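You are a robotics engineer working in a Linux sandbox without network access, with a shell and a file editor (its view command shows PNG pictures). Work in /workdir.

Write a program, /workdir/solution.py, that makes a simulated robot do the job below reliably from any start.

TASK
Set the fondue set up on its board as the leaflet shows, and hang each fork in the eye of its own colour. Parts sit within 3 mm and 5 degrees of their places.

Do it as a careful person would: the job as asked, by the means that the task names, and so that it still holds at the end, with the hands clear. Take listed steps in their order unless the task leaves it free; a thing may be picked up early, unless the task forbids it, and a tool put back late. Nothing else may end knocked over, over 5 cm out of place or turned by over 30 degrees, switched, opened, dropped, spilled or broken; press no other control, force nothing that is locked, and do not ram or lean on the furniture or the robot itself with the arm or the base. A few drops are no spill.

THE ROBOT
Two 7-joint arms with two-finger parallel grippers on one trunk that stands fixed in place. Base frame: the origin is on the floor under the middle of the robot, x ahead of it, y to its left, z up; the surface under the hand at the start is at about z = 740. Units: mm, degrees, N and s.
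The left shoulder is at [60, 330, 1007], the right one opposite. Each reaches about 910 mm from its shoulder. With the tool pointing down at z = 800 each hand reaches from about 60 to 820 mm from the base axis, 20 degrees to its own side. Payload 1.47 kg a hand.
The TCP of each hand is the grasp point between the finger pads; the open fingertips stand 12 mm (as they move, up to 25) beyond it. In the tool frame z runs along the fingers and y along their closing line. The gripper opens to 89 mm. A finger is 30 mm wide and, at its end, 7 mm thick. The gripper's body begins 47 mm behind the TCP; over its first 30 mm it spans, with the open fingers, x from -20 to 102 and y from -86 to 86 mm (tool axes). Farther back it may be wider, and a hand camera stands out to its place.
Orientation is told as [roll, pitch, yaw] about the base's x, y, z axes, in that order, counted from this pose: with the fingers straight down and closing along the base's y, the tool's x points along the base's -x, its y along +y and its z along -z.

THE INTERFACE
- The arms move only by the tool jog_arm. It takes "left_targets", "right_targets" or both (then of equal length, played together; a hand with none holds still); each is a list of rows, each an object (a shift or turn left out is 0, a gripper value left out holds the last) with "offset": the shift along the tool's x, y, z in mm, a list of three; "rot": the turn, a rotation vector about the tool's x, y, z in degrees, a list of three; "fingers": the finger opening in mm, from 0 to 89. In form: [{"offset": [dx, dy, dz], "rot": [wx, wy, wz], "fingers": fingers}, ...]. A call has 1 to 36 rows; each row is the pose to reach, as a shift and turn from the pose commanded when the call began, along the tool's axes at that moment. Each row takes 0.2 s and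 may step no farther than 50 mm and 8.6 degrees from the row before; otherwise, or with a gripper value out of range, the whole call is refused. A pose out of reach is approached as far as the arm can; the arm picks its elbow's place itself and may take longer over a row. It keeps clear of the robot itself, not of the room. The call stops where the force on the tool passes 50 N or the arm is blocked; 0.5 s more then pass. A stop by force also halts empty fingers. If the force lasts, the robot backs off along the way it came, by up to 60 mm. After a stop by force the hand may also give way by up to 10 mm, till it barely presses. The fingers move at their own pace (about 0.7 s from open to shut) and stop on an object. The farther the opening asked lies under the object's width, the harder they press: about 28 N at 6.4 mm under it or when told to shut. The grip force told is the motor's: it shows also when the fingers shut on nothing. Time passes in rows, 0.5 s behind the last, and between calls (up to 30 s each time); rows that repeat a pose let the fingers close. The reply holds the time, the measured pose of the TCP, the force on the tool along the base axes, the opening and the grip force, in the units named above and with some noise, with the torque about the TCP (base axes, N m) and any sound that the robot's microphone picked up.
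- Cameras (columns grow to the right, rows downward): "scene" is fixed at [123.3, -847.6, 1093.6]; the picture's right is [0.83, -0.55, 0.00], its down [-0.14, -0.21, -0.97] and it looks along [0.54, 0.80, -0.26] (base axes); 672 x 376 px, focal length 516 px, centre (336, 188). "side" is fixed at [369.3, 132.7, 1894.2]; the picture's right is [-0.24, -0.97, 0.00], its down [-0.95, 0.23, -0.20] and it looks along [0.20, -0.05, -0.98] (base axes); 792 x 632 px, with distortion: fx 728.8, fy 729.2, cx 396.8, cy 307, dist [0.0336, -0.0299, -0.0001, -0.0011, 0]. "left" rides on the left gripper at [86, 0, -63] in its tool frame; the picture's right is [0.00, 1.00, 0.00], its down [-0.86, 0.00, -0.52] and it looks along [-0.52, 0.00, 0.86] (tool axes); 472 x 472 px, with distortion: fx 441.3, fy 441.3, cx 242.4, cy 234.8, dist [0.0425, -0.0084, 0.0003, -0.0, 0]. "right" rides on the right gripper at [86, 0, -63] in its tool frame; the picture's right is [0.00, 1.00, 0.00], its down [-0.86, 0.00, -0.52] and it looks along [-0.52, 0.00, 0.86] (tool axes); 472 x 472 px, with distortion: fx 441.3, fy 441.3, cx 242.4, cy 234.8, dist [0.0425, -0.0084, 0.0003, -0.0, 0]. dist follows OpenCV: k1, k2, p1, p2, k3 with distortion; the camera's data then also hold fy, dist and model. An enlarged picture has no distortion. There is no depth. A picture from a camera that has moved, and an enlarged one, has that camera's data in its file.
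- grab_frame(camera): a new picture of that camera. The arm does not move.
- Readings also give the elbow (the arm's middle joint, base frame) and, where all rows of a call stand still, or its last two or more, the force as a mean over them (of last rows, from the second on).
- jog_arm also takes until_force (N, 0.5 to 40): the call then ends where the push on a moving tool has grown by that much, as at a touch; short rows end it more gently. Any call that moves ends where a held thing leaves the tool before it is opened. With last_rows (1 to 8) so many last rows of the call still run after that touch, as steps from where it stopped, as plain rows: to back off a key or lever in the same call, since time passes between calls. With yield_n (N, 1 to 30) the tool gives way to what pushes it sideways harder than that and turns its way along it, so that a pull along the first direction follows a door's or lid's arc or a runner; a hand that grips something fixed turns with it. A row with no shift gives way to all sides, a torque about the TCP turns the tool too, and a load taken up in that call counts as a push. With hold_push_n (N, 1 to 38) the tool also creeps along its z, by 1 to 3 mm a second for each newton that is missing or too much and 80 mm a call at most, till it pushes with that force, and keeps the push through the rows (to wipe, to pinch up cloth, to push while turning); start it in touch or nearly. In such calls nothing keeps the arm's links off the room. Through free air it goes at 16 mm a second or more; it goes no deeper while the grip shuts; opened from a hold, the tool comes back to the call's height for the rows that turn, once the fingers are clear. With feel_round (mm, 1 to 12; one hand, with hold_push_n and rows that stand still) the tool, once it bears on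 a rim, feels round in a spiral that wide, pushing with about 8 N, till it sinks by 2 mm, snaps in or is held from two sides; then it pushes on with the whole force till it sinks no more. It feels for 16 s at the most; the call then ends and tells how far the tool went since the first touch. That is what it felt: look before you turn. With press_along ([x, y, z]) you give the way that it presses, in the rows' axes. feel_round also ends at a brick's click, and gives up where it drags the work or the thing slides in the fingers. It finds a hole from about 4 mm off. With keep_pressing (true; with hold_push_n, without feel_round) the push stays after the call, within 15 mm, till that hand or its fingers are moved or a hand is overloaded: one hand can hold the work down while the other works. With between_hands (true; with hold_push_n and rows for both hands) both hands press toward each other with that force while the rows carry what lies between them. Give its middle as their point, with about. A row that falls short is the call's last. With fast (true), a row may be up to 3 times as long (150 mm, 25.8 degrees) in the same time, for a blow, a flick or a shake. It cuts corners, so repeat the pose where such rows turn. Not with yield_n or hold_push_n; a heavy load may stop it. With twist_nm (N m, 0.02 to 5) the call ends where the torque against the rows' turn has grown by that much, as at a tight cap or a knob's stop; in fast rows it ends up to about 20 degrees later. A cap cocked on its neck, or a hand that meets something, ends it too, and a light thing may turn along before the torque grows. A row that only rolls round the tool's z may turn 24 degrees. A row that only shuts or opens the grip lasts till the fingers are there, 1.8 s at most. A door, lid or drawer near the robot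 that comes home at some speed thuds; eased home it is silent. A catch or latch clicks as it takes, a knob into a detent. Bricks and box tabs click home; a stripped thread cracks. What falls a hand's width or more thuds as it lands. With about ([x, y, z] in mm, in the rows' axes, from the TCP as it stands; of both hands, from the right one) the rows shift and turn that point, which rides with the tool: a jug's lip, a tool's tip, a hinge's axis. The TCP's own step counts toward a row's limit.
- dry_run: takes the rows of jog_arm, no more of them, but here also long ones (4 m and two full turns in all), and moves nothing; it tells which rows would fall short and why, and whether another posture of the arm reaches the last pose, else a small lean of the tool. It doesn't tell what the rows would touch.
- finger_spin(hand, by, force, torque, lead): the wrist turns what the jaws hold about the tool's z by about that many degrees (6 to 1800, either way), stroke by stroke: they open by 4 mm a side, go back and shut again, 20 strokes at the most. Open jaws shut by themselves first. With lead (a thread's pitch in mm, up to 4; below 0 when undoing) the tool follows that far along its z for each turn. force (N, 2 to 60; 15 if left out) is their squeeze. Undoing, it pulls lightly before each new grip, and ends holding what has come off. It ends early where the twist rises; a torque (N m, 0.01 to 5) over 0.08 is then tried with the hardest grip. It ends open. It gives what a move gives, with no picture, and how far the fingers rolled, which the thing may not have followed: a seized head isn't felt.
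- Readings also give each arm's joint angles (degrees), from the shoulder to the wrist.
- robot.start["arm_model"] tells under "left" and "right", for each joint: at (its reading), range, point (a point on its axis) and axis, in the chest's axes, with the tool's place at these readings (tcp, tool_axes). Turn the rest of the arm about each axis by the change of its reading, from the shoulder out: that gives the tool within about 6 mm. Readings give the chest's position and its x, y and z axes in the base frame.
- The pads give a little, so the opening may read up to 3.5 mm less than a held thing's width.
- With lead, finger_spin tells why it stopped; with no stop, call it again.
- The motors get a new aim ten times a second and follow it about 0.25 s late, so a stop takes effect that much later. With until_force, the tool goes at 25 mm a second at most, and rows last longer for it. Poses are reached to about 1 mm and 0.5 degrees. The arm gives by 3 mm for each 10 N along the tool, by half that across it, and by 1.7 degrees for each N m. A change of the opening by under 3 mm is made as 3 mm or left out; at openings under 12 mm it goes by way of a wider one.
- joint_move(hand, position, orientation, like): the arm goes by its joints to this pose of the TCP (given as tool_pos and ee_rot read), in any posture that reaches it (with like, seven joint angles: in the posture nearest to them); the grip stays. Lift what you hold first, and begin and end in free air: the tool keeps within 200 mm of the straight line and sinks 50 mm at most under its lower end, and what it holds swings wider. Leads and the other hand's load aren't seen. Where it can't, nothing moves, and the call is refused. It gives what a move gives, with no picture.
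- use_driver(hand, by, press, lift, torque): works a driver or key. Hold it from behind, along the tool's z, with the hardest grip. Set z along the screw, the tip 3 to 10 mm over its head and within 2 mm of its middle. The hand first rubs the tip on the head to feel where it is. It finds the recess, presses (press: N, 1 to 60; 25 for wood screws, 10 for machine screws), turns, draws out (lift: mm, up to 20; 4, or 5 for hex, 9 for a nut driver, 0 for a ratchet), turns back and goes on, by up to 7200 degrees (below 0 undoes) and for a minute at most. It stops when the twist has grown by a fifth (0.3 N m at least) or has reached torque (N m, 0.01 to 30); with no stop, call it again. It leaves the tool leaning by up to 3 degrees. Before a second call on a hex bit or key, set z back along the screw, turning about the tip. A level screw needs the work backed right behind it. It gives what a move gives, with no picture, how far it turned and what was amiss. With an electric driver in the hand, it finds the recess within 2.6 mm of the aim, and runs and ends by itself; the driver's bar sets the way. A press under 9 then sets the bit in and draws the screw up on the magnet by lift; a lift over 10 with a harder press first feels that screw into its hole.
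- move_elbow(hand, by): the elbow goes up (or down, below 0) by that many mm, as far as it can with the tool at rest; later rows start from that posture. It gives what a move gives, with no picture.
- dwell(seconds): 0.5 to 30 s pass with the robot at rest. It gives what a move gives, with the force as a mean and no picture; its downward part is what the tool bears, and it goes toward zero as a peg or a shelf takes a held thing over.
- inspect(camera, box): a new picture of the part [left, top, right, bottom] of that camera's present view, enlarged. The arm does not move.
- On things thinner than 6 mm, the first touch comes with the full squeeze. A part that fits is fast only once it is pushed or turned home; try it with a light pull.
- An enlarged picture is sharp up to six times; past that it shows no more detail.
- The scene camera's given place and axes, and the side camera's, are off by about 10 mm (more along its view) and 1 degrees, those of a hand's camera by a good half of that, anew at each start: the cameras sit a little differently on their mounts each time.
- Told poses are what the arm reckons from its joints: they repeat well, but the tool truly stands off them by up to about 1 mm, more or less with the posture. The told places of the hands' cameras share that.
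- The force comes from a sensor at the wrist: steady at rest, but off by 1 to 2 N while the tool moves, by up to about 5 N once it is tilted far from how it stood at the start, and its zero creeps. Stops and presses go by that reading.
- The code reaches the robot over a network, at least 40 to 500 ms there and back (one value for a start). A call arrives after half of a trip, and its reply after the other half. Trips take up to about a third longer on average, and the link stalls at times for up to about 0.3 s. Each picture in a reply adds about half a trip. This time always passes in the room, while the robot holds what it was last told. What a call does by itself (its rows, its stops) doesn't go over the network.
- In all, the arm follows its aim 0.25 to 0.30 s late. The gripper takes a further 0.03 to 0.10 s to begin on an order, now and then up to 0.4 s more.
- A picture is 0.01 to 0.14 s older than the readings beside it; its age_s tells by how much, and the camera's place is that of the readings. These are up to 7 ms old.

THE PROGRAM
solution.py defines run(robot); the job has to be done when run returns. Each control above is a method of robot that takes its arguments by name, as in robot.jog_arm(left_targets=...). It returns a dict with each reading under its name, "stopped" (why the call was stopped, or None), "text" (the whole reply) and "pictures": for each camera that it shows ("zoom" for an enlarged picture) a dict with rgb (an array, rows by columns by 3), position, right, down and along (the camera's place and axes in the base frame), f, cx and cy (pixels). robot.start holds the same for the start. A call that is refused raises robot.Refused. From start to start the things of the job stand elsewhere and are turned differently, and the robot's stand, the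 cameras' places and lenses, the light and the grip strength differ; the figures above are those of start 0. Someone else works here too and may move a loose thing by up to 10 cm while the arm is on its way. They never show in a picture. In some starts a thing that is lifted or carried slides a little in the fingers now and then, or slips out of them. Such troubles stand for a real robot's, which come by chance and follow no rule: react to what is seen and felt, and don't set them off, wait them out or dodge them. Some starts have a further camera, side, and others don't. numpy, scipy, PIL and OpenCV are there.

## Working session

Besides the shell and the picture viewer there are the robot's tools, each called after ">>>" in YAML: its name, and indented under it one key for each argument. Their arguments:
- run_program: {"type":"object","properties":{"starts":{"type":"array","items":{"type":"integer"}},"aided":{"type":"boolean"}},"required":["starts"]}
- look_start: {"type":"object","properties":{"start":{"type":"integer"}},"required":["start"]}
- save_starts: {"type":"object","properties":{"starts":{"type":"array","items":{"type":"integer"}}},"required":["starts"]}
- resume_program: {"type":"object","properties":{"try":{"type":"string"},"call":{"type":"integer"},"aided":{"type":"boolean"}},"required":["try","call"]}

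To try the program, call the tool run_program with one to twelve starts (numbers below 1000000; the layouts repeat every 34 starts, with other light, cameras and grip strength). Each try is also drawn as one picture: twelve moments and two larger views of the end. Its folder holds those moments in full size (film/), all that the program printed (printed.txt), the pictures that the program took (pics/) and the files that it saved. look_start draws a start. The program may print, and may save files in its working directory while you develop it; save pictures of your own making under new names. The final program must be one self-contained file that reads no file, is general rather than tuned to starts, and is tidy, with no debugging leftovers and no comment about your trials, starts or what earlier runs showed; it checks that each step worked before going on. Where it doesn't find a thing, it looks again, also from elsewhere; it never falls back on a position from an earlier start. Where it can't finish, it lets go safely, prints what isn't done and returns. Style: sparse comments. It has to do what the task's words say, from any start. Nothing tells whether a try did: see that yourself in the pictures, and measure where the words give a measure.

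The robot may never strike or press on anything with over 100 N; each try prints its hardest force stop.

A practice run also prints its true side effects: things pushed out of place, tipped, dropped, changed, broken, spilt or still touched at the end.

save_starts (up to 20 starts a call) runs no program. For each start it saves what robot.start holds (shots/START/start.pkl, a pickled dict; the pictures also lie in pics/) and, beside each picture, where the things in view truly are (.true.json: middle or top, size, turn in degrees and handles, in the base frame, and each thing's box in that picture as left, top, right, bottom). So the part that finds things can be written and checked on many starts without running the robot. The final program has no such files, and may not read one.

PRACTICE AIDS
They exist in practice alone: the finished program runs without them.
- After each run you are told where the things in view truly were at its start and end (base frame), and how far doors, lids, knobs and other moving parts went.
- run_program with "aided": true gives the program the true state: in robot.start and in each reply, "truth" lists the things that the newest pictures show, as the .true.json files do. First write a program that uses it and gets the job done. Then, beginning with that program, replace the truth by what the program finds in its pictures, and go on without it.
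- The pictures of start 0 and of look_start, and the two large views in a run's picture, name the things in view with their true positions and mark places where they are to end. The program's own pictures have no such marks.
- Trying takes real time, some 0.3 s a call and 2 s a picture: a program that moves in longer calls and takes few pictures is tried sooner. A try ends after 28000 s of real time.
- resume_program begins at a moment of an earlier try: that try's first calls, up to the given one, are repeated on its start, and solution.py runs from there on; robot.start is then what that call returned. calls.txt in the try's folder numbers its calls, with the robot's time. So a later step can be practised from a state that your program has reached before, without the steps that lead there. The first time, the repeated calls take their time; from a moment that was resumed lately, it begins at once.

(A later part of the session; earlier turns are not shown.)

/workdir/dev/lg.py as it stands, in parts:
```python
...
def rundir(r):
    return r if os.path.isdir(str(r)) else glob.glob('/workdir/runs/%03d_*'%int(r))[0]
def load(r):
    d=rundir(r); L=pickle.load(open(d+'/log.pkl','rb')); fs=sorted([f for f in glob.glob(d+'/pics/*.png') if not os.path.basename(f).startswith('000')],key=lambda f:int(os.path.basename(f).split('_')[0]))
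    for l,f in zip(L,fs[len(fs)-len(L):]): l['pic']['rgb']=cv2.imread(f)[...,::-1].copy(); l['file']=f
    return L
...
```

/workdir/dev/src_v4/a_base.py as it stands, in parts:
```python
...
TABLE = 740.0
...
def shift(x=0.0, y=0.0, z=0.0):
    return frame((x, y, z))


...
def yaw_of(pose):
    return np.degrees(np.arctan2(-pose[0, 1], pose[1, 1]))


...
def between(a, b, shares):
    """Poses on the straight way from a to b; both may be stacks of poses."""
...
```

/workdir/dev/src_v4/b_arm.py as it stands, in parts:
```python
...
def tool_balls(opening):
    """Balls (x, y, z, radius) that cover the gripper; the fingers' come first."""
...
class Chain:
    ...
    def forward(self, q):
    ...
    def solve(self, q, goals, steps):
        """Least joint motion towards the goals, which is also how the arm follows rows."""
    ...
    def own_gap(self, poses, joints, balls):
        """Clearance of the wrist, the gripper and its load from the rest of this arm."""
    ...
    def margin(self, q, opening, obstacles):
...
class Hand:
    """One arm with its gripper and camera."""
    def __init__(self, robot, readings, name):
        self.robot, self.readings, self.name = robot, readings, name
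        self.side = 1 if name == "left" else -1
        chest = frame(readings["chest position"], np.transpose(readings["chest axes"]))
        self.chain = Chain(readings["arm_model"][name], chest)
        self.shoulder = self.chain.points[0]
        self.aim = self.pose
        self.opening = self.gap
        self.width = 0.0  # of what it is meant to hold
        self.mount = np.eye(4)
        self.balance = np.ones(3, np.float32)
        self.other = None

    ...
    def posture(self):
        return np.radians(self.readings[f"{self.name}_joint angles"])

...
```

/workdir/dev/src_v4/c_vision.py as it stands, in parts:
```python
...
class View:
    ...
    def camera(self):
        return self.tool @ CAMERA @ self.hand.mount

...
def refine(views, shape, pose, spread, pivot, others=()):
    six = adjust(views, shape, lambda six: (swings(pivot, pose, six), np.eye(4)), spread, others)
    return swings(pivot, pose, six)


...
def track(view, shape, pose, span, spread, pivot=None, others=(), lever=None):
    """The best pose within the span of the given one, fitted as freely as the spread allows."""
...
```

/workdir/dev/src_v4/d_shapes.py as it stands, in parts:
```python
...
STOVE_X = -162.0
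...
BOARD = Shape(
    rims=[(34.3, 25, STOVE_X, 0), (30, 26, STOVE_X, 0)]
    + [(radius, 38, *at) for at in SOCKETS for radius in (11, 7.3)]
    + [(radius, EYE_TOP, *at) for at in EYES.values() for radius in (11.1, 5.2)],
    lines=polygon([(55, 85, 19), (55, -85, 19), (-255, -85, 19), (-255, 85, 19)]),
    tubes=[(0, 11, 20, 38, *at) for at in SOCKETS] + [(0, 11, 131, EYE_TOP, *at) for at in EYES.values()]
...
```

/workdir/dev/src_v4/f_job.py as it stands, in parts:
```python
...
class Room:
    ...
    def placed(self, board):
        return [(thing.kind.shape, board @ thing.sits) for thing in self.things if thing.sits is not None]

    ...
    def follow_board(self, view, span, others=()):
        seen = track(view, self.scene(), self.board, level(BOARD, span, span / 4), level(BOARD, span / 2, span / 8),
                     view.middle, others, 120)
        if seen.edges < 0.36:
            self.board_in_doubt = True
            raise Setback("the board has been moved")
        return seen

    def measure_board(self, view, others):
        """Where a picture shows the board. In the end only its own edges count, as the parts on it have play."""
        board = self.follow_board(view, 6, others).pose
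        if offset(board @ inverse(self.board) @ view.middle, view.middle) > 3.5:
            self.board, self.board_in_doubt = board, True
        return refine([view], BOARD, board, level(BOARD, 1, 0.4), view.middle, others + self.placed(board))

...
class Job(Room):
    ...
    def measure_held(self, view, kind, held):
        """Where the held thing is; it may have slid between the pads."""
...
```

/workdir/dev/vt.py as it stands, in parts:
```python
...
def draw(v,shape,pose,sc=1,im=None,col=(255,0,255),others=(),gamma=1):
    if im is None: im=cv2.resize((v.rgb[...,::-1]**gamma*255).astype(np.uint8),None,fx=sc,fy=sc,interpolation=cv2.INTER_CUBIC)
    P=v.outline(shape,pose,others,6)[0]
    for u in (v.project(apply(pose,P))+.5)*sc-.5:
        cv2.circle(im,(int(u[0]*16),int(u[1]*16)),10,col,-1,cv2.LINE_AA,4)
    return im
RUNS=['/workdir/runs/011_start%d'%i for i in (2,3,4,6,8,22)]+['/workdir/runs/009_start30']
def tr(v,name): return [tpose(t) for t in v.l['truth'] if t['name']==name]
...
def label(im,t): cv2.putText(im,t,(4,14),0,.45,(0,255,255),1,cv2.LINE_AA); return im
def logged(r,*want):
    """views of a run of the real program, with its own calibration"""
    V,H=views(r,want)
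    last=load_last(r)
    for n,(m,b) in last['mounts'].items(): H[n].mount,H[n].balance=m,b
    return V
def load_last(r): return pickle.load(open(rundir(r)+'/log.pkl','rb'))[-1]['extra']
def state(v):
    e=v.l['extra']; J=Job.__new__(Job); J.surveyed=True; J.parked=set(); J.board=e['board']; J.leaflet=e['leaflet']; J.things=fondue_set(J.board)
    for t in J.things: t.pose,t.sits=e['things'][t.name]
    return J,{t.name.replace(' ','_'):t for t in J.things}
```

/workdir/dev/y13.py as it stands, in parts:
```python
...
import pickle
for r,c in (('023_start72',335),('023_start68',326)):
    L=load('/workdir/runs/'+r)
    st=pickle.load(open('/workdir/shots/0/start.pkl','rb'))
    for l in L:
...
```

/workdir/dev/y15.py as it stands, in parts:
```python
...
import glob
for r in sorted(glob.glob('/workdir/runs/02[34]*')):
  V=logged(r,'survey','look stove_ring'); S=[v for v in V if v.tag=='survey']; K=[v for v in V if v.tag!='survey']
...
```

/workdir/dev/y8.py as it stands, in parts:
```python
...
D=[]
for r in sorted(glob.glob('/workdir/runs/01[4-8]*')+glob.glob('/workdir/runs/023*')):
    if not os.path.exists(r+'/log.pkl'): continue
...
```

View /workdir/dev/m.png

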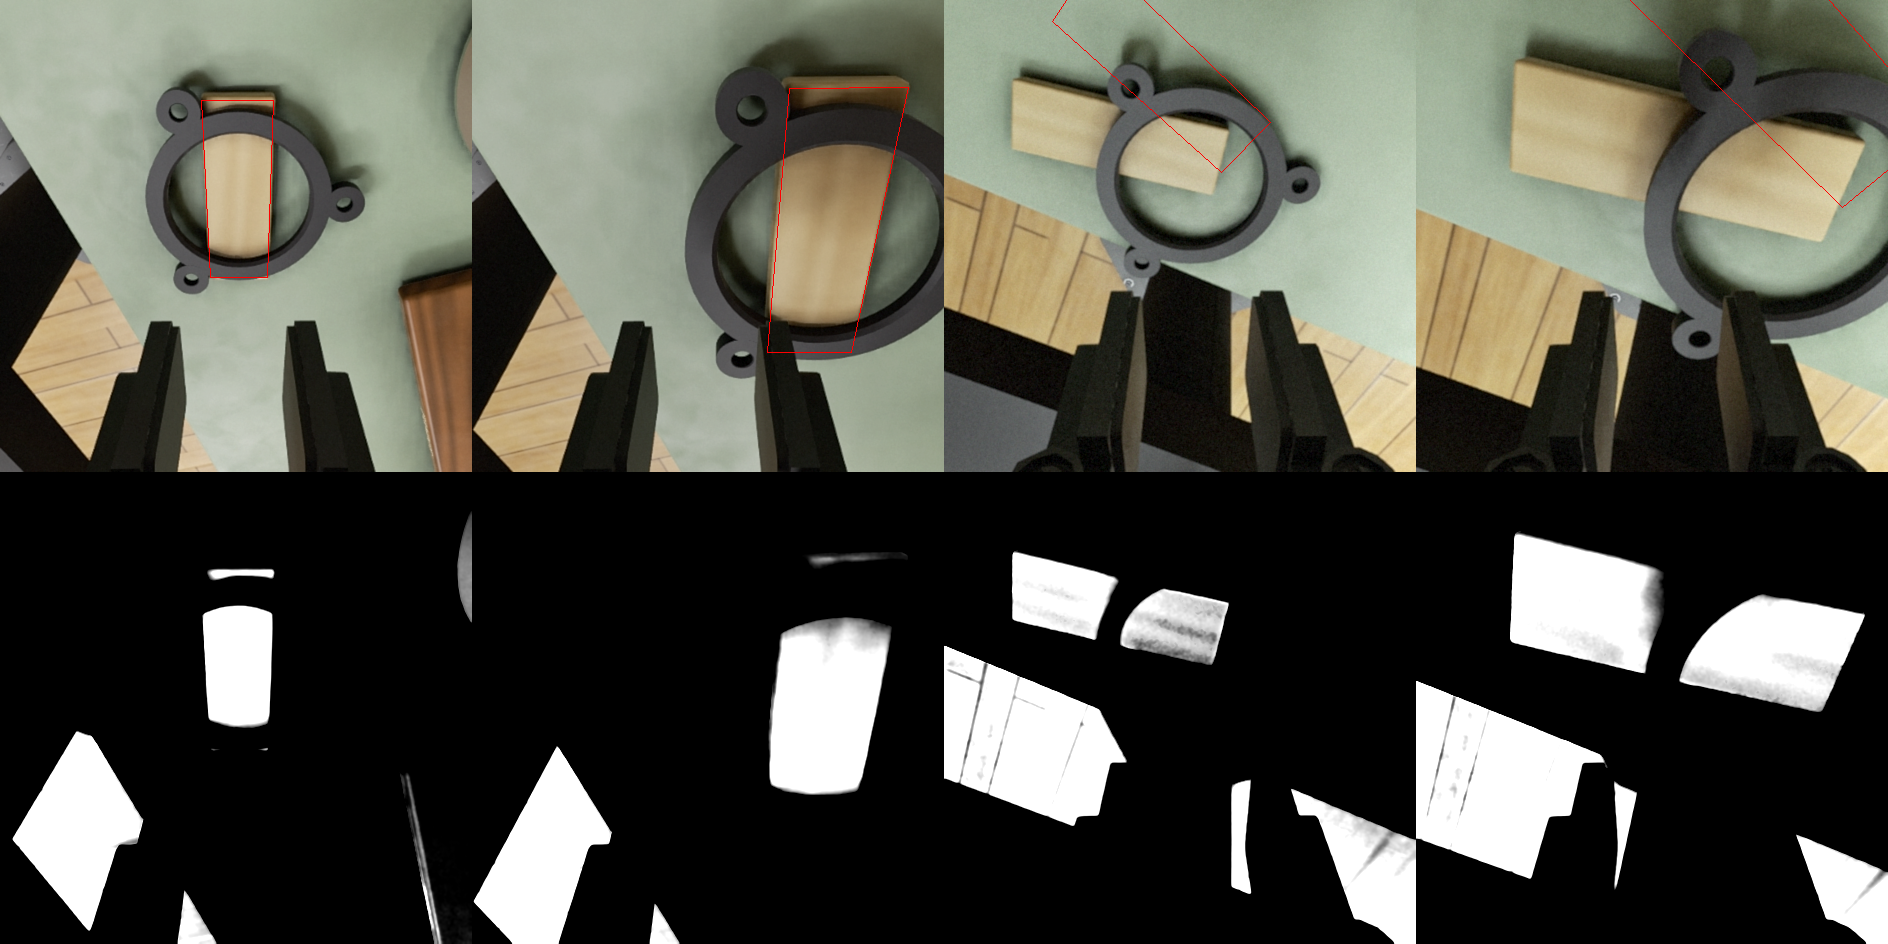

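```bash
cd /workdir/dev; cat > y16.py <<'E'
from vt import *
import pickle,glob
st=pickle.load(open('/workdir/shots/0/start.pkl','rb'))
H={n:Hand(None,dict(st),n) for n in('left','right')}
for r,c,d in (('023_start72',335,-70+26),('023_start68',326,-70+33),('024_start73',355,-34),('024_start78',320,-70)):
    L=load('/workdir/runs/'+r)
    l=[l for l in L if l['call']<=c][-1]; h=H[l['hand']]; R=l['read']; q=np.radians(R[h.name+'_joint angles'])[None]; e=l['extra']
    tool=e['things'][l['tag'].split()[1].replace('_',' ')][0]@e['grip']; p0=h.chain.forward(q)[0][0]
    print(r,l['call'],l['tag'],h.name,'chest',R['chest position'])
    for i,p in enumerate(between(p0,tool@shift(z=-70 if d!=-34 else 0),np.linspace(0,1,6))):
        q,ok=h.chain.solve(q,p[None],8); P,_,J=h.chain.forward(q)
        print('  ',p[:3,3].round(),np.degrees(q[0]).round(),'elbow',J[0,3].round(),'wrist',J[0,4].round(),'own',h.chain.own_gap(P,J,tool_balls(22)).round(),'margin',h.chain.margin(q,22,[]).round())
print(st['arm_model']['right'])
# nearest the limbs came to the middle in all logs
A=[]
for r in glob.glob('/workdir/runs/02[34]*')+glob.glob('/workdir/runs/01[4-8]*'):
    if not os.path.exists(r+'/log.pkl'): continue
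    for l in load(r):
        h=H[l['hand']]; q=np.radians(l['read'][h.name+'_joint angles'])[None]; J=h.chain.forward(q)[2][0]; A.append(np.r_[J[3]*(1,h.side,1),J[4]*(1,h.side,1)])
A=np.array(A); i=np.argsort(np.hypot(A[:,0],A[:,1]))[:15]; print(len(A)); print(A[i].round()); i=np.argsort(np.hypot(A[:,3],A[:,4]))[:15]; print(A[i].round())
E
python y16.py
```

```text
023_start72 335 look yellow_fork right chest [-0.0, -0.1, 1006.8]
   [ 379. -136.  910.] [-31. -80.  71. 158.  79.  59. 161.] elbow [-159. -139. 1073.] wrist [ 192. -130. 1087.] own [79.] margin [35.]
   [ 379. -136.  897.] [-31. -80.  74. 159.  81.  58. 160.] elbow [-159. -139. 1071.] wrist [ 192. -129. 1075.] own [79.] margin [36.]
   [ 379. -135.  885.] [-31. -80.  77. 159.  84.  57. 160.] elbow [-159. -138. 1070.] wrist [ 192. -129. 1062.] own [79.] margin [38.]
   [ 379. -135.  872.] [-31. -80.  80. 159.  87.  55. 159.] elbow [-158. -137. 1069.] wrist [ 192. -128. 1050.] own [79.] margin [39.]
   [ 379. -135.  859.] [-32. -79.  83. 160.  90.  54. 159.] elbow [-157. -136. 1067.] wrist [ 192. -127. 1037.] own [79.] margin [40.]
   [ 379. -135.  847.] [-32. -79.  86. 160.  93.  53. 158.] elbow [-156. -134. 1066.] wrist [ 193. -126. 1025.] own [78.] margin [42.]
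023_start68 326 look green_fork right chest [-0.1, -0.1, 1007.1]
   [ 393. -375.  911.] [-21. -45.  29. 176.  65.  15. 131.] elbow [ -95. -242. 1246.] wrist [ 205. -306. 1074.] own [24.] margin [14.]
   [ 393. -375.  897.] [-17. -39.  27. 175.  71.   9. 125.] elbow [ -76. -264. 1263.] wrist [ 210. -302. 1064.] own [26.] margin [14.]
   [ 393. -375.  883.] [ -8. -32.  20. 173.  84.   1. 112.] elbow [ -48. -297. 1282.] wrist [ 223. -294. 1059.] own [37.] margin [8.]
   [ 394. -375.  869.] [-16. -27.  26. 168. 108.   2.  88.] elbow [ -22. -283. 1289.] wrist [ 248. -290. 1065.] own [61.] margin [12.]
   [ 394. -375.  855.] [-25. -25.  34. 166. 120.   5.  76.] elbow [  -2. -268. 1291.] wrist [ 261. -293. 1061.] own [70.] margin [17.]
   [ 394. -375.  841.] [-34. -23.  41. 165. 129.   8.  67.] elbow [  16. -259. 1292.] wrist [ 270. -298. 1054.] own [71.] margin [20.]
024_start73 355 look yellow_fork right chest [0.0, 0.0, 1007.0]
   [ 288. -256.  842.] [ 14. -28.  34. 167. 155. -19.  73.] elbow [ -42. -326. 1287.] wrist [ 188. -177. 1067.] own [22.] margin [22.]
   [ 295. -255.  830.] [  6. -25.  43. 166. 154. -15.  78.] elbow [ -32. -303. 1289.] wrist [ 192. -172. 1052.] own [27.] margin [24.]
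   [ 303. -253.  818.] [ -5. -23.  55. 166. 152. -12.  82.] elbow [ -23. -279. 1288.] wrist [ 196. -168. 1037.] own [33.] margin [21.]
   [ 310. -251.  806.] [-18. -23.  68. 165. 152.  -8.  84.] elbow [ -14. -254. 1285.] wrist [ 202. -164. 1023.] own [40.] margin [20.]
   [ 317. -250.  794.] [-31. -23.  80. 163. 153.  -5.  85.] elbow [  -5. -230. 1280.] wrist [ 210. -160. 1011.] own [48.] margin [22.]
   [ 325. -248.  782.] [-43. -25.  91. 162. 154.  -2.  85.] elbow [   5. -208. 1273.] wrist [ 219. -157.  999.] own [56.] margin [26.]
024_start78 320 look green_fork right chest [0.0, 0.0, 1007.0]
   [ 370. -404.  909.] [-28. -53.  30. 178.  46.  22. 154.] elbow [-108. -211. 1221.] wrist [ 192. -321. 1076.] own [13.] margin [8.]
   [ 371. -404.  896.] [-26. -48.  30. 179.  49.  17. 153.] elbow [ -97. -224. 1236.] wrist [ 193. -319. 1064.] own [9.] margin [5.]
   [ 371. -404.  883.] [-23. -43.  29. 179.  52.  11. 151.] elbow [ -82. -241. 1253.] wrist [ 195. -317. 1051.] own [6.] margin [4.]
   [ 371. -404.  870.] [-19. -37.  26. 179.  55.   4. 148.] elbow [ -62. -264. 1270.] wrist [ 197. -315. 1039.] own [6.] margin [4.]
   [ 371. -404.  857.] [-10. -29.  19. 179.  59.  -5. 144.] elbow [ -35. -296. 1287.] wrist [ 201. -311. 1027.] own [8.] margin [5.]
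   [ 372. -405.  844.] [  7. -23.   1. 179.  57. -15. 144.] elbow [  -5. -337. 1297.] wrist [ 201. -311. 1014.] own [7.] margin [4.]
{'at': [83.44, -26.1, -48.18, 114.01, -19.27, 84.39, -139.68], 'range': [[-175.0, 175.0], [-116.0, 118.0], [-175.0, 175.0], [-3.0, 181.0], [-175.0, 175.0], [-95.0, 178.0], [-175.0, 175.0]], 'point': [[60.0, -330.0, 0.0], [60.0, -330.0, 0.0], [45.3, -458.1, 263.1], [87.7, -431.3, 278.5], [369.7, -225.8, 317.9], [369.7, -225.8, 317.9], [427.8, -176.6, 221.0]], 'axis': [[0.0, 0.0, 1.0], [-0.9935, 0.1142, 0.0], [-0.0502, -0.4371, 0.898], [-0.586, 0.741, 0.3279], [0.7592, 0.6435, -0.0975], [-0.6467, 0.7628, -0.0007], [0.0007, -0.0003, -1.0]], 'slides': [False, False, False, False, False, False, False], 'tcp': [427.9, -176.7, 71.2], 'tool_axes': [[-1.0, 0.0005, -0.0007], [0.0005, 1.0, -0.0003], [0.0007, -0.0003, -1.0]]}
4341
[[  14.   37.  988.  238. -233.  964.]
 [  21.   35. 1014.  359.  -46.  962.]
 [ -14.   42. 1007.  321.  -56.  967.]
 [ -16.   42. 1005.  318.  -57.  962.]
 [ -16.   42. 1009.  319.  -58.  978.]
 [ -25.   45. 1018.  307.  -66. 1035.]
 [ -30.   52. 1063.  302.  -56. 1099.]
 [ -12.   59. 1107.  311.   -1.  984.]
 [ -11.   61. 1111.  313.   -1.  990.]
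 [  33.   54. 1116.  347.   39.  960.]
 [ -13.   64. 1119.  311.   -1. 1002.]
 [ -12.   66. 1124.  315.   -1. 1012.]
 [ -12.   66. 1125.  314.   -1. 1013.]
 [  -4.   71. 1139.  236. -159. 1026.]
 [  -1.   73. 1143.  237. -158. 1027.]]
[[  61.  162. 1253.   24.   19.  934.]
 [  45.  164. 1253.   25.   18.  934.]
 [  55.  162. 1253.   25.   19.  934.]
 [  63.  161. 1252.   24.   20.  933.]
 [  55.  162. 1253.   25.   20.  933.]
 [  60.  162. 1253.   27.   19.  933.]
 [ 163.  153. 1223.   44.    8.  926.]
 [  73.  165. 1254.   39.   66.  919.]
 [ 155.  139. 1214.   73.  -27.  916.]
 [ 133.  105. 1188.   20.  -87.  917.]
 [  86.  147. 1240.   96.    3.  920.]
 [  86.  147. 1240.   96.    3.  920.]
 [-205.  229. 1096.   89.   38. 1112.]
 [  72.  236. 1289.   93.  -26. 1056.]
 [-228.  262. 1039.   58.   81.  944.]]
```

```bash
cd /workdir; sed -n '/^\[25[0-9] /,/^\[34[0-9] /p' runs/024_start75/out.txt | cut -c1-190; grep -h -A3 "stove ring .* tilt" runs/02[34]*/out.txt | grep picked; ls runs/024_start73/film
```

```text
[250 460s]   confirm 0.85/0.77 err[ 0.7 -0.4  0. ]
[253 467s]   picked gap 8.0 force 27.8
[256 476s]   sight 0.66/0.15 0.66/0.15 0.41/1.00 held moved [ 3.9  0.5  2.1  1.4 -0.2 -3.4] SLID board [ 0.9 -0.1] -0.0 err[ 1.7 -0.7  0. ]
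[258 479s]   sight 0.58/0.17 0.57/0.18 0.59/1.00 held moved [ 0.1  0.2  0.4  0.2 -0.2  0. ]  board [0.9 0.1] -0.0 err[ 1.7 -0.6  0. ]
[261 487s]   lower hover pot HIGH 8.1 [-0.5, 0.6, -0.2]
[264 490s]   sight 0.57/0.18 0.58/0.18 0.59/1.00 held moved [-0.6  0.7  0.7  0.7  0.5  0.1]  board [0.7 0.1] -0.0 err[ 1.6 -0.5  0. ]
[267 498s]   lower hover pot HIGH 8.1 [-0.9, -0.1, -0.7]
[270 501s]   sight 0.51/0.15 0.55/0.15 0.58/1.00 held moved [ 0.  -0.3 -0.7 -0.2  0.3 -0.4]  board [0.9 0. ] -0.0 err[ 1.7 -0.6  0. ]
[273 509s]   lower 5.3 [-0.9, -0.3, -2.8]
[274 511s]   SETBACK hover pot in deliver: it does not go in 
[281 532s]   set down pot [772.2 486.5 740. ] lean 0
[286 538s] board found [ 721.6 -132.   740. ] -88.4 err[ 0.9 -1.  -0. ] 0.66/1.00
[304 570s]   examine pot 4 [761. 470. 788.] e0.98 p0.84 lean 0 err[-0.7  0.5 -0. ] 
[304 570s]   found pot loose rel [ -75.2 -461.3  -90. ] lean 0.0 yaw 52.7 err[-0.7  0.5 -0. ] 
[304 570s] pot left tilt 18 margin 30
[308 577s]   confirm 0.84/0.90 err[-0.6  0.7  0. ]
[310 580s]   confirm 0.84/0.73 err[-0.4  0.4  0. ]
[313 586s]   picked gap 7.6 force 27.8
[316 595s]   sight 0.66/0.15 0.66/0.15 0.56/1.00 held moved [ 2.4 -1.6 -3.1 -0.7  1.5 -4.3] SLID board [ 0.9 -0.1] -0.0 err[ 2.  -0.6  0. ]
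[318 598s]   sight 0.71/0.17 0.71/0.17 0.61/1.00 held moved [-0.1  0.   0.   0.   0.1  0. ]  board [0.7 0. ] -0.0 err[ 1.8 -0.5  0. ]
[320 605s]   lower -2.2 [-1.2, 0.4, -1.1]
[330 622s]   examine pot 1 [687.  30. 878.] e0.94 p0.74 lean 0 err[-0.4 -0.1  1. ] 
[330 622s]   found pot sits rel [-1.  -2.3  0. ] lean 0.0 yaw 2.0 err[0.2 0.1 1. ] 
[330 622s] splash guard left tilt 20 margin 30
[336 632s]   confirm 0.79/0.90 err[-0.  -0.6  0. ]
[338 634s]   confirm 0.70/0.87 err[-0.5 -0.5  0. ]
[341 641s]   picked gap 76.8 force 28.0
[209 412s]   picked gap 14.0 force 27.7
[255 483s]   picked gap 14.4 force 27.4
[246 494s]   picked gap 14.1 force 27.6
[215 482s]   picked gap 14.4 force 28.2
[231 482s]   picked gap 14.4 force 24.1
[206 424s]   picked gap 14.5 force 27.9
[235 439s]   picked gap 14.1 force 27.9
[207 370s]   picked gap 14.1 force 20.1
[234 432s]   picked gap 14.4 force 28.3
[239 416s]   picked gap 13.9 force 27.2
[216 393s]   picked gap 14.0 force 28.3
[208 354s]   picked gap 14.4 force 28.2
00_0s.png
01_42s.png
02_81s.png
03_126s.png
04_179s.png
05_249s.png
06_348s.png
07_479s.png
08_662s.png
09_783s.png
10_918s.png
11_1058s.png
```

```bash
cd /workdir/dev; grep -n "board\|verify\|mount" ../runs/024_start75/out.txt | cut -c1-200 | head -50; cat y2.py
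```

```text
1:[26 35s] board found [ 657.6 -102.7  740. ] -89.6 err[-1.2  2.3 -0. ] 0.68/1.00 0.46/0.78
2:[41 63s] mount right [ 0.1  0.2 -7.6  0.3  0.3 -0. ] err[-0.8  0.3 -0. ] 0.82/1.00 0.84/1.00 0.76/1.00 0.82/1.00 0.87/0.97
3:[59 96s] board found [ 724.4 -133.9  740. ] -88.3 err[ 3.7 -2.9  0. ] 0.82/1.00 0.84/1.00 0.79/1.00 0.75/1.00 0.08/0.00 0.65/1.00
4:[74 120s] mount left [-3.7  4.3  3.   0.5  0.1  0.1] err[ 0.8 -0.6  0. ] 0.80/1.00 0.76/1.00 0.72/1.00 0.83/1.00 0.86/1.00
10:[85 162s]   sight 0.74/0.81 0.74/0.81 0.67/1.00 held moved [-0.   0.   1.3 -0.1 -0.   0. ]  board [-0.2  0.5] -0.0 err[ 0.5 -0.2  0. ]
11:[87 165s]   sight 0.59/0.81 0.59/0.81 0.31/1.00 held moved [ 0.2 -0.2  0.3 -0.2 -0.2  0. ]  board [-0.6  0.6] -0.0 err[ 0.1 -0.   0. ]
13:[92 174s]   verify burner bowl False 0.68/1.00 0.82/0.93 0.89/0.93 False 
20:[114 214s]   sight 0.85/1.00 0.85/1.00 0.59/1.00 held moved [-0.1 -0.1  0.9  0.1  0.3  0. ]  board [ 0.5 -0.3] -0.3 err[ 0.6 -1.   0. ]
21:[116 217s]   sight 0.88/1.00 0.88/1.00 0.48/1.00 held moved [-0.  -0.1  0.1 -0.1  0.1 -0. ]  board [ 0.3 -0.3] -0.3 err[ 0.3 -1.   0. ]
23:[121 228s]   verify fuel tin True 0.71/1.00 0.98/1.00 0.98/1.00 [ 1.   0.7 -0. ] err[-0.3 -0.7  0. ]
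28:[133 249s]   sight 0.83/0.60 0.83/0.60 0.63/1.00 held moved [-0.  -0.   1.1 -0.2 -0.2  0. ]  board [ 0.4 -0.2] -0.3 err[ 0.3 -0.8  0. ]
29:[135 252s]   sight 0.80/0.93 0.80/0.93 0.35/1.00 held moved [ 0.1 -0.   0.1 -0.  -0.1  0. ]  board [ 0.1 -0.3] -0.3 err[-0.1 -1.   0. ]
31:[140 261s]   verify burner cover True 0.74/1.00 0.94/1.00 0.94/1.00 [ 0.7  0.8 -0. ] err[-0.2 -0.3  0. ]
36:[155 289s]   sight 0.59/0.91 0.58/0.91 0.74/1.00 held moved [-0.1  0.1  0.6  0.  -0.2  0. ]  board [0.1 0.4] -0.4 err[-0.1 -0.3  0. ]
37:[157 292s]   sight 0.57/0.94 0.58/0.92 0.54/1.00 held moved [-0.   0.   0.4  0.   0.1 -0. ]  board [0.1 0.5] -0.4 err[-0.2 -0.1  0. ]
39:[162 300s]   verify snuffer True 0.71/1.00 0.68/1.00 0.72/1.00 [-0.6  0.1  0. ] err[-0.9 -0.   0. ]
44:[175 325s]   sight 0.68/0.88 0.68/0.88 0.83/1.00 held moved [ 0.1  0.1  0.5  0.1 -0.2  0. ]  board [0.5 0.9] -0.3 err[0.4 0.6 0. ]
45:[177 328s]   sight 0.64/0.87 0.64/0.87 0.47/1.00 held moved [ 0.1 -0.1  0.  -0.1 -0.  -0. ]  board [0.5 0.8] -0.3 err[0.5 0.5 0. ]
47:[182 338s]   verify leg 1 True 0.73/1.00 0.71/0.82 0.73/0.81 [-0.4  0.7  0. ] err[-0.3 -0.5  0. ]
52:[195 361s]   sight 0.63/0.90 0.64/0.89 0.58/1.00 held moved [ 0.6  0.1  1.1  0.  -0.2  0. ]  board [0.5 1. ] -0.4 err[-0.2  0.1 -0. ]
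53:[197 364s]   sight 0.59/0.86 0.61/0.86 0.41/1.00 held moved [-0.   0.   0.1  0.   0.  -0. ]  board [0.5 0.7] -0.4 err[-0.2 -0.2 -0. ]
55:[202 374s]   verify leg 2 True 0.56/1.00 0.73/0.78 0.73/0.78 [-0.6  0.3  0. ] err[-0.2 -0.3  0. ]
60:[215 397s]   sight 0.65/1.00 0.65/1.00 0.65/1.00 held moved [ 0.4 -0.   0.4  0.  -0.3 -0. ]  board [0.5 0.8] -0.5 err[ 0.3 -0.1  0. ]
61:[217 399s]   sight 0.52/1.00 0.52/1.00 0.42/1.00 held moved [0. 0. 0. 0. 0. 0.]  board [0.6 0.7] -0.5 err[ 0.4 -0.3  0. ]
63:[222 410s]   verify leg 3 True 0.60/1.00 0.65/0.91 0.66/0.91 [-0.8 -0.7  0. ] err[-1.2 -0.5  0. ]
68:[237 440s]   sight 0.60/0.77 0.60/0.77 0.58/1.00 held moved [-0.7 -1.4  0.4  1.2  0.4 -1.7]  board [ 0.7 -0.3] 0.1 err[ 1.8 -1.   0. ]
69:[239 443s]   sight 0.53/0.57 0.53/0.57 0.51/1.00 held moved [-0.   0.  -0.1  0.2  0.1 -0. ]  board [ 0.8 -0.5] 0.1 err[ 1.8 -1.2  0. ]
71:[244 453s]   verify stove ring True 0.76/1.00 0.56/0.74 0.57/0.74 [-0.4  0.3  0. ] err[-0.3  0.2  0. ]
76:[256 476s]   sight 0.66/0.15 0.66/0.15 0.41/1.00 held moved [ 3.9  0.5  2.1  1.4 -0.2 -3.4] SLID board [ 0.9 -0.1] -0.0 err[ 1.7 -0.7  0. ]
77:[258 479s]   sight 0.58/0.17 0.57/0.18 0.59/1.00 held moved [ 0.1  0.2  0.4  0.2 -0.2  0. ]  board [0.9 0.1] -0.0 err[ 1.7 -0.6  0. ]
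79:[264 490s]   sight 0.57/0.18 0.58/0.18 0.59/1.00 held moved [-0.6  0.7  0.7  0.7  0.5  0.1]  board [0.7 0.1] -0.0 err[ 1.6 -0.5  0. ]
81:[270 501s]   sight 0.51/0.15 0.55/0.15 0.58/1.00 held moved [ 0.  -0.3 -0.7 -0.2  0.3 -0.4]  board [0.9 0. ] -0.0 err[ 1.7 -0.6  0. ]
85:[286 538s] board found [ 721.6 -132.   740. ] -88.4 err[ 0.9 -1.  -0. ] 0.66/1.00
92:[316 595s]   sight 0.66/0.15 0.66/0.15 0.56/1.00 held moved [ 2.4 -1.6 -3.1 -0.7  1.5 -4.3] SLID board [ 0.9 -0.1] -0.0 err[ 2.  -0.6  0. ]
93:[318 598s]   sight 0.71/0.17 0.71/0.17 0.61/1.00 held moved [-0.1  0.   0.   0.   0.1  0. ]  board [0.7 0. ] -0.0 err[ 1.8 -0.5  0. ]
101:[344 648s]   sight 0.73/0.86 0.73/0.86 0.78/1.00 held moved [-0.1 -0.3  1.2  0.1  0.2  0. ]  board [-0.9 -1. ] 0.3 err[ 1.  -1.5  0. ]
102:[346 650s]   sight 0.66/0.85 0.67/0.85 0.72/1.00 held moved [-0.   0.3  0.4  0.1  0.2  0. ]  board [-0.8 -1. ] 0.3 err[ 1.1 -1.5  0. ]
104:[351 660s]   verify splash guard True 0.91/1.00 0.78/0.84 0.78/0.84 [ 0.7 -0.1  0. ] err[-0.9 -0.3  1. ]
109:[373 693s]   sight 0.65/1.00 0.62/1.00 0.70/1.00 held moved [ 0.1  0.  -0.2 -0.1  0.2  0.1]  board [-0.7  1.1] -0.3 err[0.4 0.7 0. ]
110:[376 697s]   sight 0.70/1.00 0.63/1.00 0.76/1.00 held moved [-0.  -0.  -0.2 -0.1 -0.   0. ]  board [-0.   1.1] -0.3 err[1.  0.7 0. ]
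112:[383 716s]   verify green fork True 0.71/1.00 0.67/1.00 0.68/1.00 [-1.2 -0.   0. ] err[-0.6 -0.4 58. ]
117:[404 748s]   sight 0.73/1.00 0.65/1.00 0.58/1.00 held moved [-0.1 -0.  -0.8 -0.1 -0.   0. ]  board [-0.3  1. ] -0.1 err[0.8 0.5 0. ]
118:[407 752s]   sight 0.76/1.00 0.67/1.00 0.75/1.00 held moved [ 0.2 -0.   0.6  0.   0.2 -0. ]  board [-0.3  1. ] -0.1 err[0.8 0.5 0. ]
120:[414 771s]   verify yellow fork True 0.53/1.00 0.66/1.00 0.66/1.00 [ 0.3 -0.6 -0. ] err[-0.  -0.9 58. ]
125:[427 794s]   sight 0.77/1.00 0.69/1.00 0.64/1.00 held moved [ 0.2 -0.  -0.2  0.1  0.1 -0. ]  board [-0.8  0.5] -0.2 err[ 0.2 -0.1  0. ]
126:[430 798s]   sight 0.74/1.00 0.68/1.00 0.80/1.00 held moved [-0.1 -0.  -0.1  0.   0.  -0. ]  board [-0.3  1.3] -0.2 err[0.7 0.7 0. ]
128:[437 817s]   verify blue fork True 0.56/1.00 0.60/1.00 0.59/1.00 [-0.6 -0.1 -0. ] err[-0.3 -0.9 58. ]
133:[450 844s]   sight 0.74/1.00 0.57/1.00 0.62/1.00 held moved [ 0.1 -0.1 -0.2 -0.   0.2 -0.2]  board [-0.3  0.9] -0.1 err[0.9 0.4 0. ]
134:[453 849s]   sight 0.72/1.00 0.67/1.00 0.78/1.00 held moved [ 0.3 -0.   0.7 -0.1  0.1  0.1]  board [-0.2  1.2] -0.1 err[1.  0.7 0. ]
136:[460 868s]   verify red fork True 0.61/1.00 0.69/1.00 0.69/1.00 [ 0.1 -0.  -0. ] err[-0.1 -0.6 58. ]
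# montage of calls with model overlay: run calls...
from vt import *
r=rundir(sys.argv[1]); calls=eval(sys.argv[2]); cols=int(sys.argv[3]) if len(sys.argv)>3 else 4; sz=int(sys.argv[4]) if len(sys.argv)>4 else 472
V=[v for v in logged(r) if v.l['call'] in calls]; ims=[]
for v in V:
    im=cv2.resize((v.rgb[...,::-1]**.75*255).astype(np.uint8),(sz,sz),interpolation=cv2.INTER_CUBIC)
    if 'held' in v.l['extra']:
        J,T=state(v); t=T[v.tag.split()[1]]; pose=v.tool@v.l['extra']['held']; im=draw(v,t.kind.shape,pose,sz/v.size[0],gamma=.75)
    ims.append(label(im,'%d %s'%(v.l['call'],v.tag)))
while len(ims)%cols: ims.append(0*ims[0])
cv2.imwrite('m.png',np.vstack([np.hstack(ims[i:i+cols]) for i in range(0,len(ims),cols)]))
```

```bash
cd /workdir/dev; cat > y17.py <<'E'
from vt import *
r=rundir(sys.argv[1]); calls=eval(sys.argv[2]); ims=[]
for v in logged(r):
    if v.l['call'] not in calls: continue
    J,T=state(v); t=T[v.tag.split()[1]]; e=v.l['extra']
    pose=v.tool@e['held'] if 'held' in e else J.board@t.place
    if 'held' in e: pose=J.measure_held(v,t.kind,e['held'])
    else: pose=track(v,t.kind.shape.bare,pose,(4,4,0,0,0,5),(3,3,0,0,0,3)).pose
    b0=J.board; o=[(t.kind.shape,pose)]; f=J.follow_board(v,6,o).pose; b=J.measure_board(v,o); S=lambda b:(b@shift(STOVE_X))[:2,3]
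    free=refine([v],BOARD,b,(2,2,3,0,0,.5),v.middle,o+J.placed(b))
    print(v.l['call'],v.tag,v.hand.name,'known',S(b0),'%.2f'%yaw_of(b0),'scene',S(f),'own',S(b),'%.2f'%yaw_of(b),'free z',S(free),'%.1f'%(free[2,3]-TABLE),'thing',pose[:3,3],'cam',v.camera[:3,3].round(),v.camera[:3,2])
    im=draw(v,BOARD,b,1.5,others=o+J.placed(b),gamma=.7); ims.append(label(draw(v,t.kind.shape,pose,1.5,im,(255,255,0)),str(v.l['call'])))
while len(ims)%2: ims.append(ims[0]*0)
cv2.imwrite('m.png',np.vstack([np.hstack(ims[i:i+2]) for i in range(0,min(4,len(ims)),2)]))
E
python y17.py ../runs/024_start75 '(258,318,327,330,324,344,346,351)'
```

```text
258 hover pot left known [716.98  30.31] -88.38 scene [717.21  30.5 ] own [717.81  30.46] -88.41 free z [717.85  30.45] 0.1 thing [716.73  29.98 849.68] cam [790.  98. 997.] [-0.29 -0.1  -0.95]
318 hover pot left known [717.14  30.42] -88.33 scene [716.93  30.4 ] own [717.74  30.47] -88.41 free z [717.79  30.46] -0.0 thing [717.    29.78 849.3 ] cam [791. 103. 997.] [-0.32 -0.14 -0.94]
330 examine pot left known [717.14  30.42] -88.33 scene [717.04  30.6 ] own [716.92  30.52] -88.04 free z [716.5   30.56] -0.1 thing [717.78  32.48 830.  ] cam [ 534.  -20. 1121.] [ 0.44  0.15 -0.89]
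344 sight splash_guard left known [717.14  30.42] -88.33 scene [716.19  29.33] own [716.25  29.44] -88.07 free z [716.4   29.59] 0.2 thing [716.32  30.57 979.78] cam [ 761.    7. 1098.] [-0.16  0.1  -0.98]
346 hover splash_guard left known [717.14  30.42] -88.33 scene [717.56  29.57] own [717.53  29.57] -88.67 free z [717.57  29.57] 0.0 thing [717.2   30.61 909.16] cam [ 761.    8. 1028.] [-0.15  0.09 -0.98]
351 after splash_guard left known [717.14  30.42] -88.33 scene [717.59  29.79] own [717.53  29.73] -88.47 free z [717.47  29.63] -0.2 thing [717.22  29.43 889.  ] cam [ 735.   23. 1160.] [-0.16  0.09 -0.98]
```

View /workdir/dev/m.png

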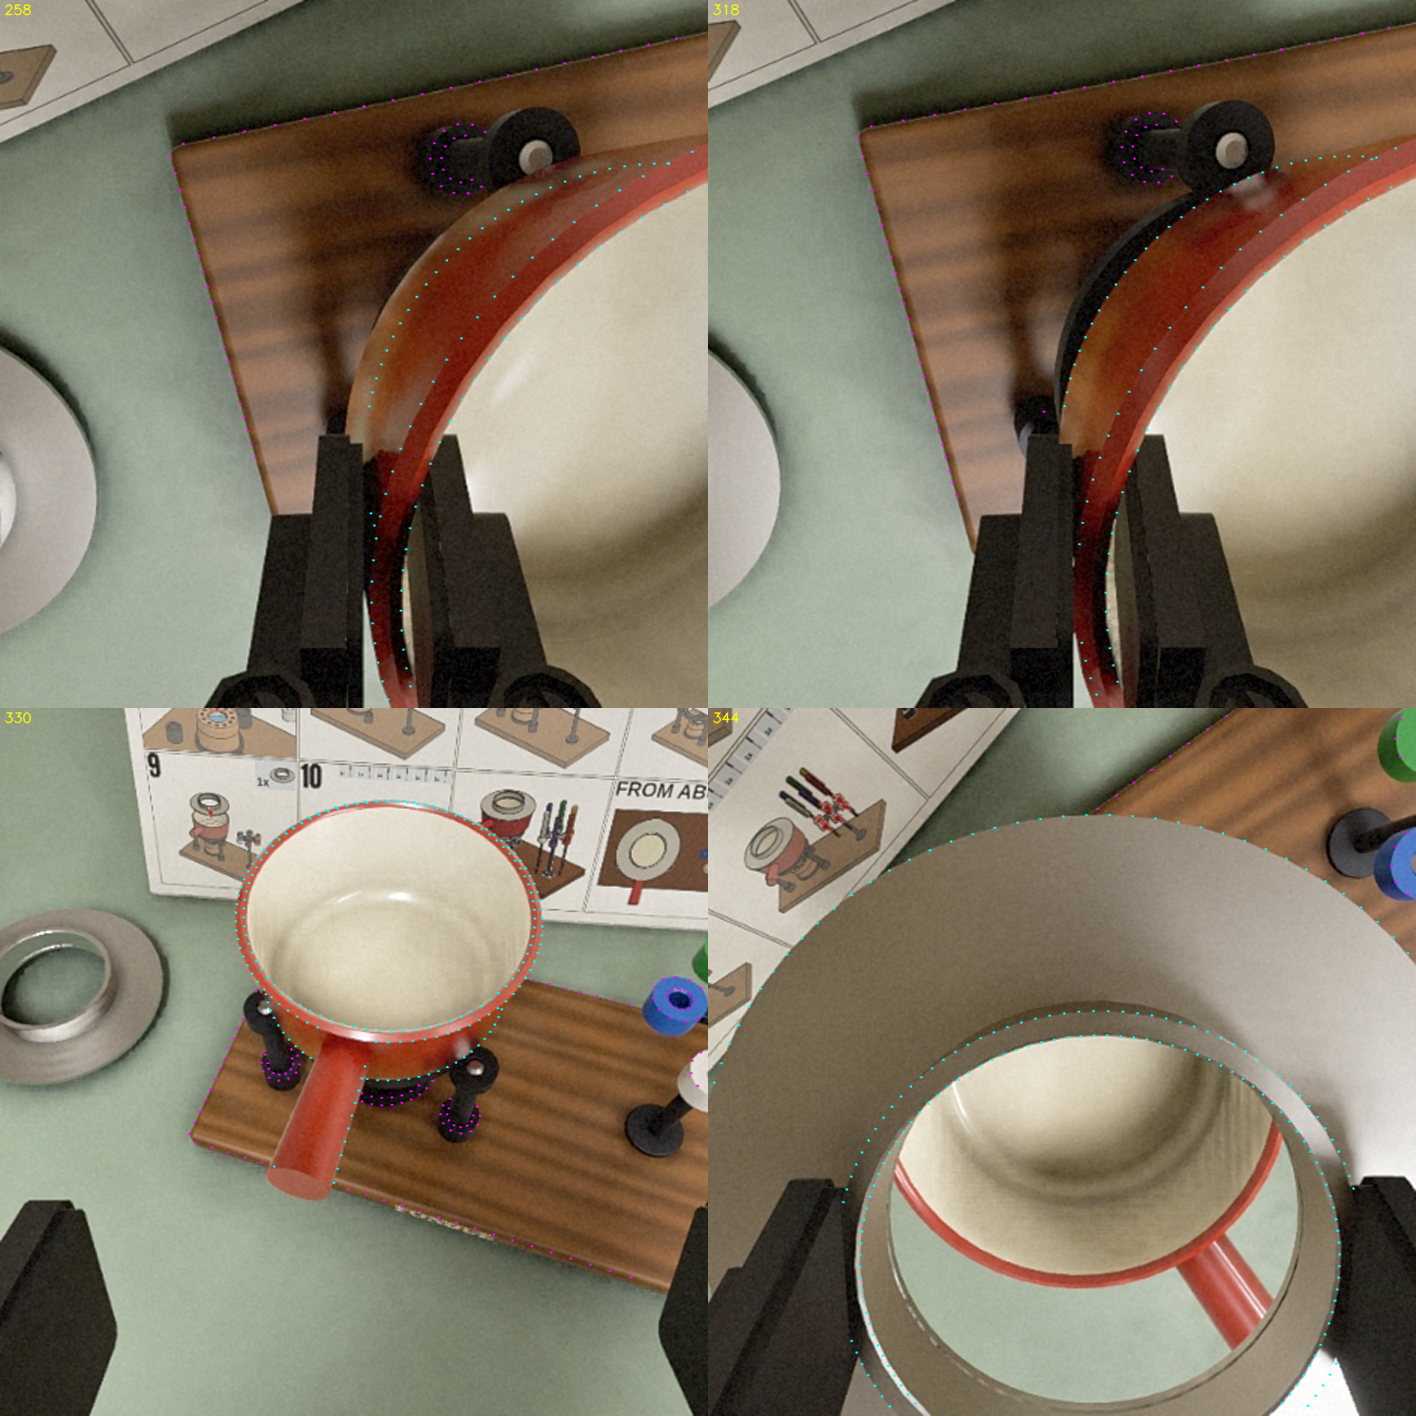

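```bash
cd /workdir/dev; grep -h "found pot sits" ../runs/01[4-8]*/out.txt ../runs/02[34]*/out.txt | cut -c1-120; cat y6.py y5.py
```

```text
[429 734s]   found pot sits  
[295 501s]   found pot sits  
[240 461s]   found pot sits  
[246 488s]   found pot sits rel [-0.2  0.4 -0. ] lean 0.0 yaw 2.4 err[ 0.7 -0.8  1. ] 
[291 557s]   found pot sits rel [-1.5 -1.   0. ] lean 0.0 yaw 1.8 err[0.1 1.1 1. ] 
[281 570s]   found pot sits rel [-0.9  1.5 -0. ] lean 0.0 yaw 1.2 err[ 0.3 -0.6 -0. ] 
[251 564s]   found pot sits rel [-0.3 -2.3 -0. ] lean 0.0 yaw 1.6 err[ 0.6 -0.2 -0. ] 
[269 562s]   found pot sits rel [ 1.  -1.6 -0. ] lean 0.0 yaw 2.4 err[-0.5  0.2  1. ] 
[272 564s]   found pot sits rel [-0.2  0.9 -0. ] lean 0.0 yaw 0.0 err[ 1.8 -0.5  1. ] 
[298 561s]   found pot sits rel [-0.3 -0.5 -0. ] lean 0.0 yaw 2.1 err[-0.3  0.5  1. ] 
[242 434s]   found pot sits rel [-0.  -0.5  0. ] lean 0.0 yaw 0.2 err[0.3 1.1 1. ] 
[330 622s]   found pot sits rel [-1.  -2.3  0. ] lean 0.0 yaw 2.0 err[0.2 0.1 1. ] 
[253 465s]   found pot sits rel [ 0.  -0.9 -0. ] lean 0.0 yaw 2.4 err[1.1 0.3 1. ] 
[283 464s]   found pot sits rel [-1.5 -0.5 -0. ] lean 0.0 yaw 1.8 err[-0.2 -0.3  0. ] 
from w19 import *
def OLD(view,kind,held): return Job.measure_held(None,view,kind,held)
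def NEW(view,kind,held):
    shape, pads = kind.shape.bare, view.tool @ shift(z=16)
    span, spread = (0, 0, 2, 4, 0, 6), np.array([0.5, 1, 1, 2.5, 1.2, 3])
    seat=lambda p:track(view, shape, p, span, spread, pads, lever=50).pose
    slide=lambda p:track(view, shape, p, (13, 0, 13, 0, 14, 0), np.maximum(spread, (3, 0, 3, 0, 3, 0)), pads, lever=50).pose
    firm=seat(view.tool@held); C=[slide(firm),seat(slide(view.tool@held))]; C.append(slide(C[-1]))
    slid=max(C,key=lambda p:view.evidence(shape,p))
    doubt = 0.07 * len(view.outline(shape, firm)[0])
    return slid if view.evidence(shape, slid) > view.evidence(shape, firm) + doubt else firm
def err(k,P,x):
    if not x: return np.zeros(4)
    C=[apply(P@turn('z',a),[(0,9.7,4)])[0] for a in (0,120,240)] if k.shape is RING else [apply(P,[(30,0,34.5)])[0]]
    return np.r_[min((x['centre']-c for c in C),key=length),x['tilt']-lean_of(P)]
if __name__=='__main__':
  FF=[eval(a) for a in sys.argv[1:]]; E={}; ims=[]
  for d in pickle.load(open('held.pkl','rb')):
    if not d['tag'].startswith('sight'): continue
    v=mk(d,'v'); k=TH[d['tag'].split()[1]].kind; held=d['v']['extra']['held']; R=[]
    for F in FF:
        P=F(v,k,held); R.append((P,err(k,P,d['true']),judge(v,k.shape,P).edges)); E.setdefault((d['tag'],F.__name__),[]).append(R[-1][1])
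    if any(length(e[:3])>3 or abs(e[3])>2.5 or s<.4 for _,e,s in R):
        print(d['r'],d['v']['call'],d['tag'],'true tilt',d['true']['tilt'],*['\n     %s err %s e%.2f'%(as_six(inverse(v.tool@shift(z=16))@P@inverse(held)@shift(z=16)).round(1),e.round(1),s) for P,e,s in R],flush=True)
  for k,e in E.items(): print(k,len(e),np.sqrt(np.mean(np.square(e),0)))
# collect held views of everything but forks, and of forks
from w1 import *
D=[];F=[]
for r in sorted(glob.glob('/workdir/runs/01[4-8]*')+glob.glob('/workdir/runs/02[13-9]*')+glob.glob('/workdir/runs/0[3-9]*')):
    if not os.path.exists(r+'/log.pkl'): continue
    L=load(r)
    if not L or 'mounts' not in L[-1]['extra']: continue
    for i,l in enumerate(L):
        if l['tag'].split()[0] in('sight','hover') and 'held' in l['extra']:
            m,b=l['extra']['mounts'][l['hand']]; n=tname(l['tag'].split()[1].replace('_',' ')); T=[x for x in l['truth'] or [] if x['name']==n]
            d=dict(r=r[-11:],tag=l['tag'],mount=m,balance=b,true=max(T,key=lambda x:x['centre'][2]) if T else None,v=dict(l,truth=None))
            if 'ring' in n or 'pot' in n: D.append(d)
            elif 'fork' in n and 'dist' in l['pic'] and i+1<len(L) and 'dist' not in L[i+1]['pic'] and r[-11:-8]>='021': F.append(dict(d,z=dict(L[i+1],truth=None)))
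pickle.dump(D,open('held.pkl','wb')); pickle.dump(F,open('forks2.pkl','wb')); print(len(D),len(F))
```

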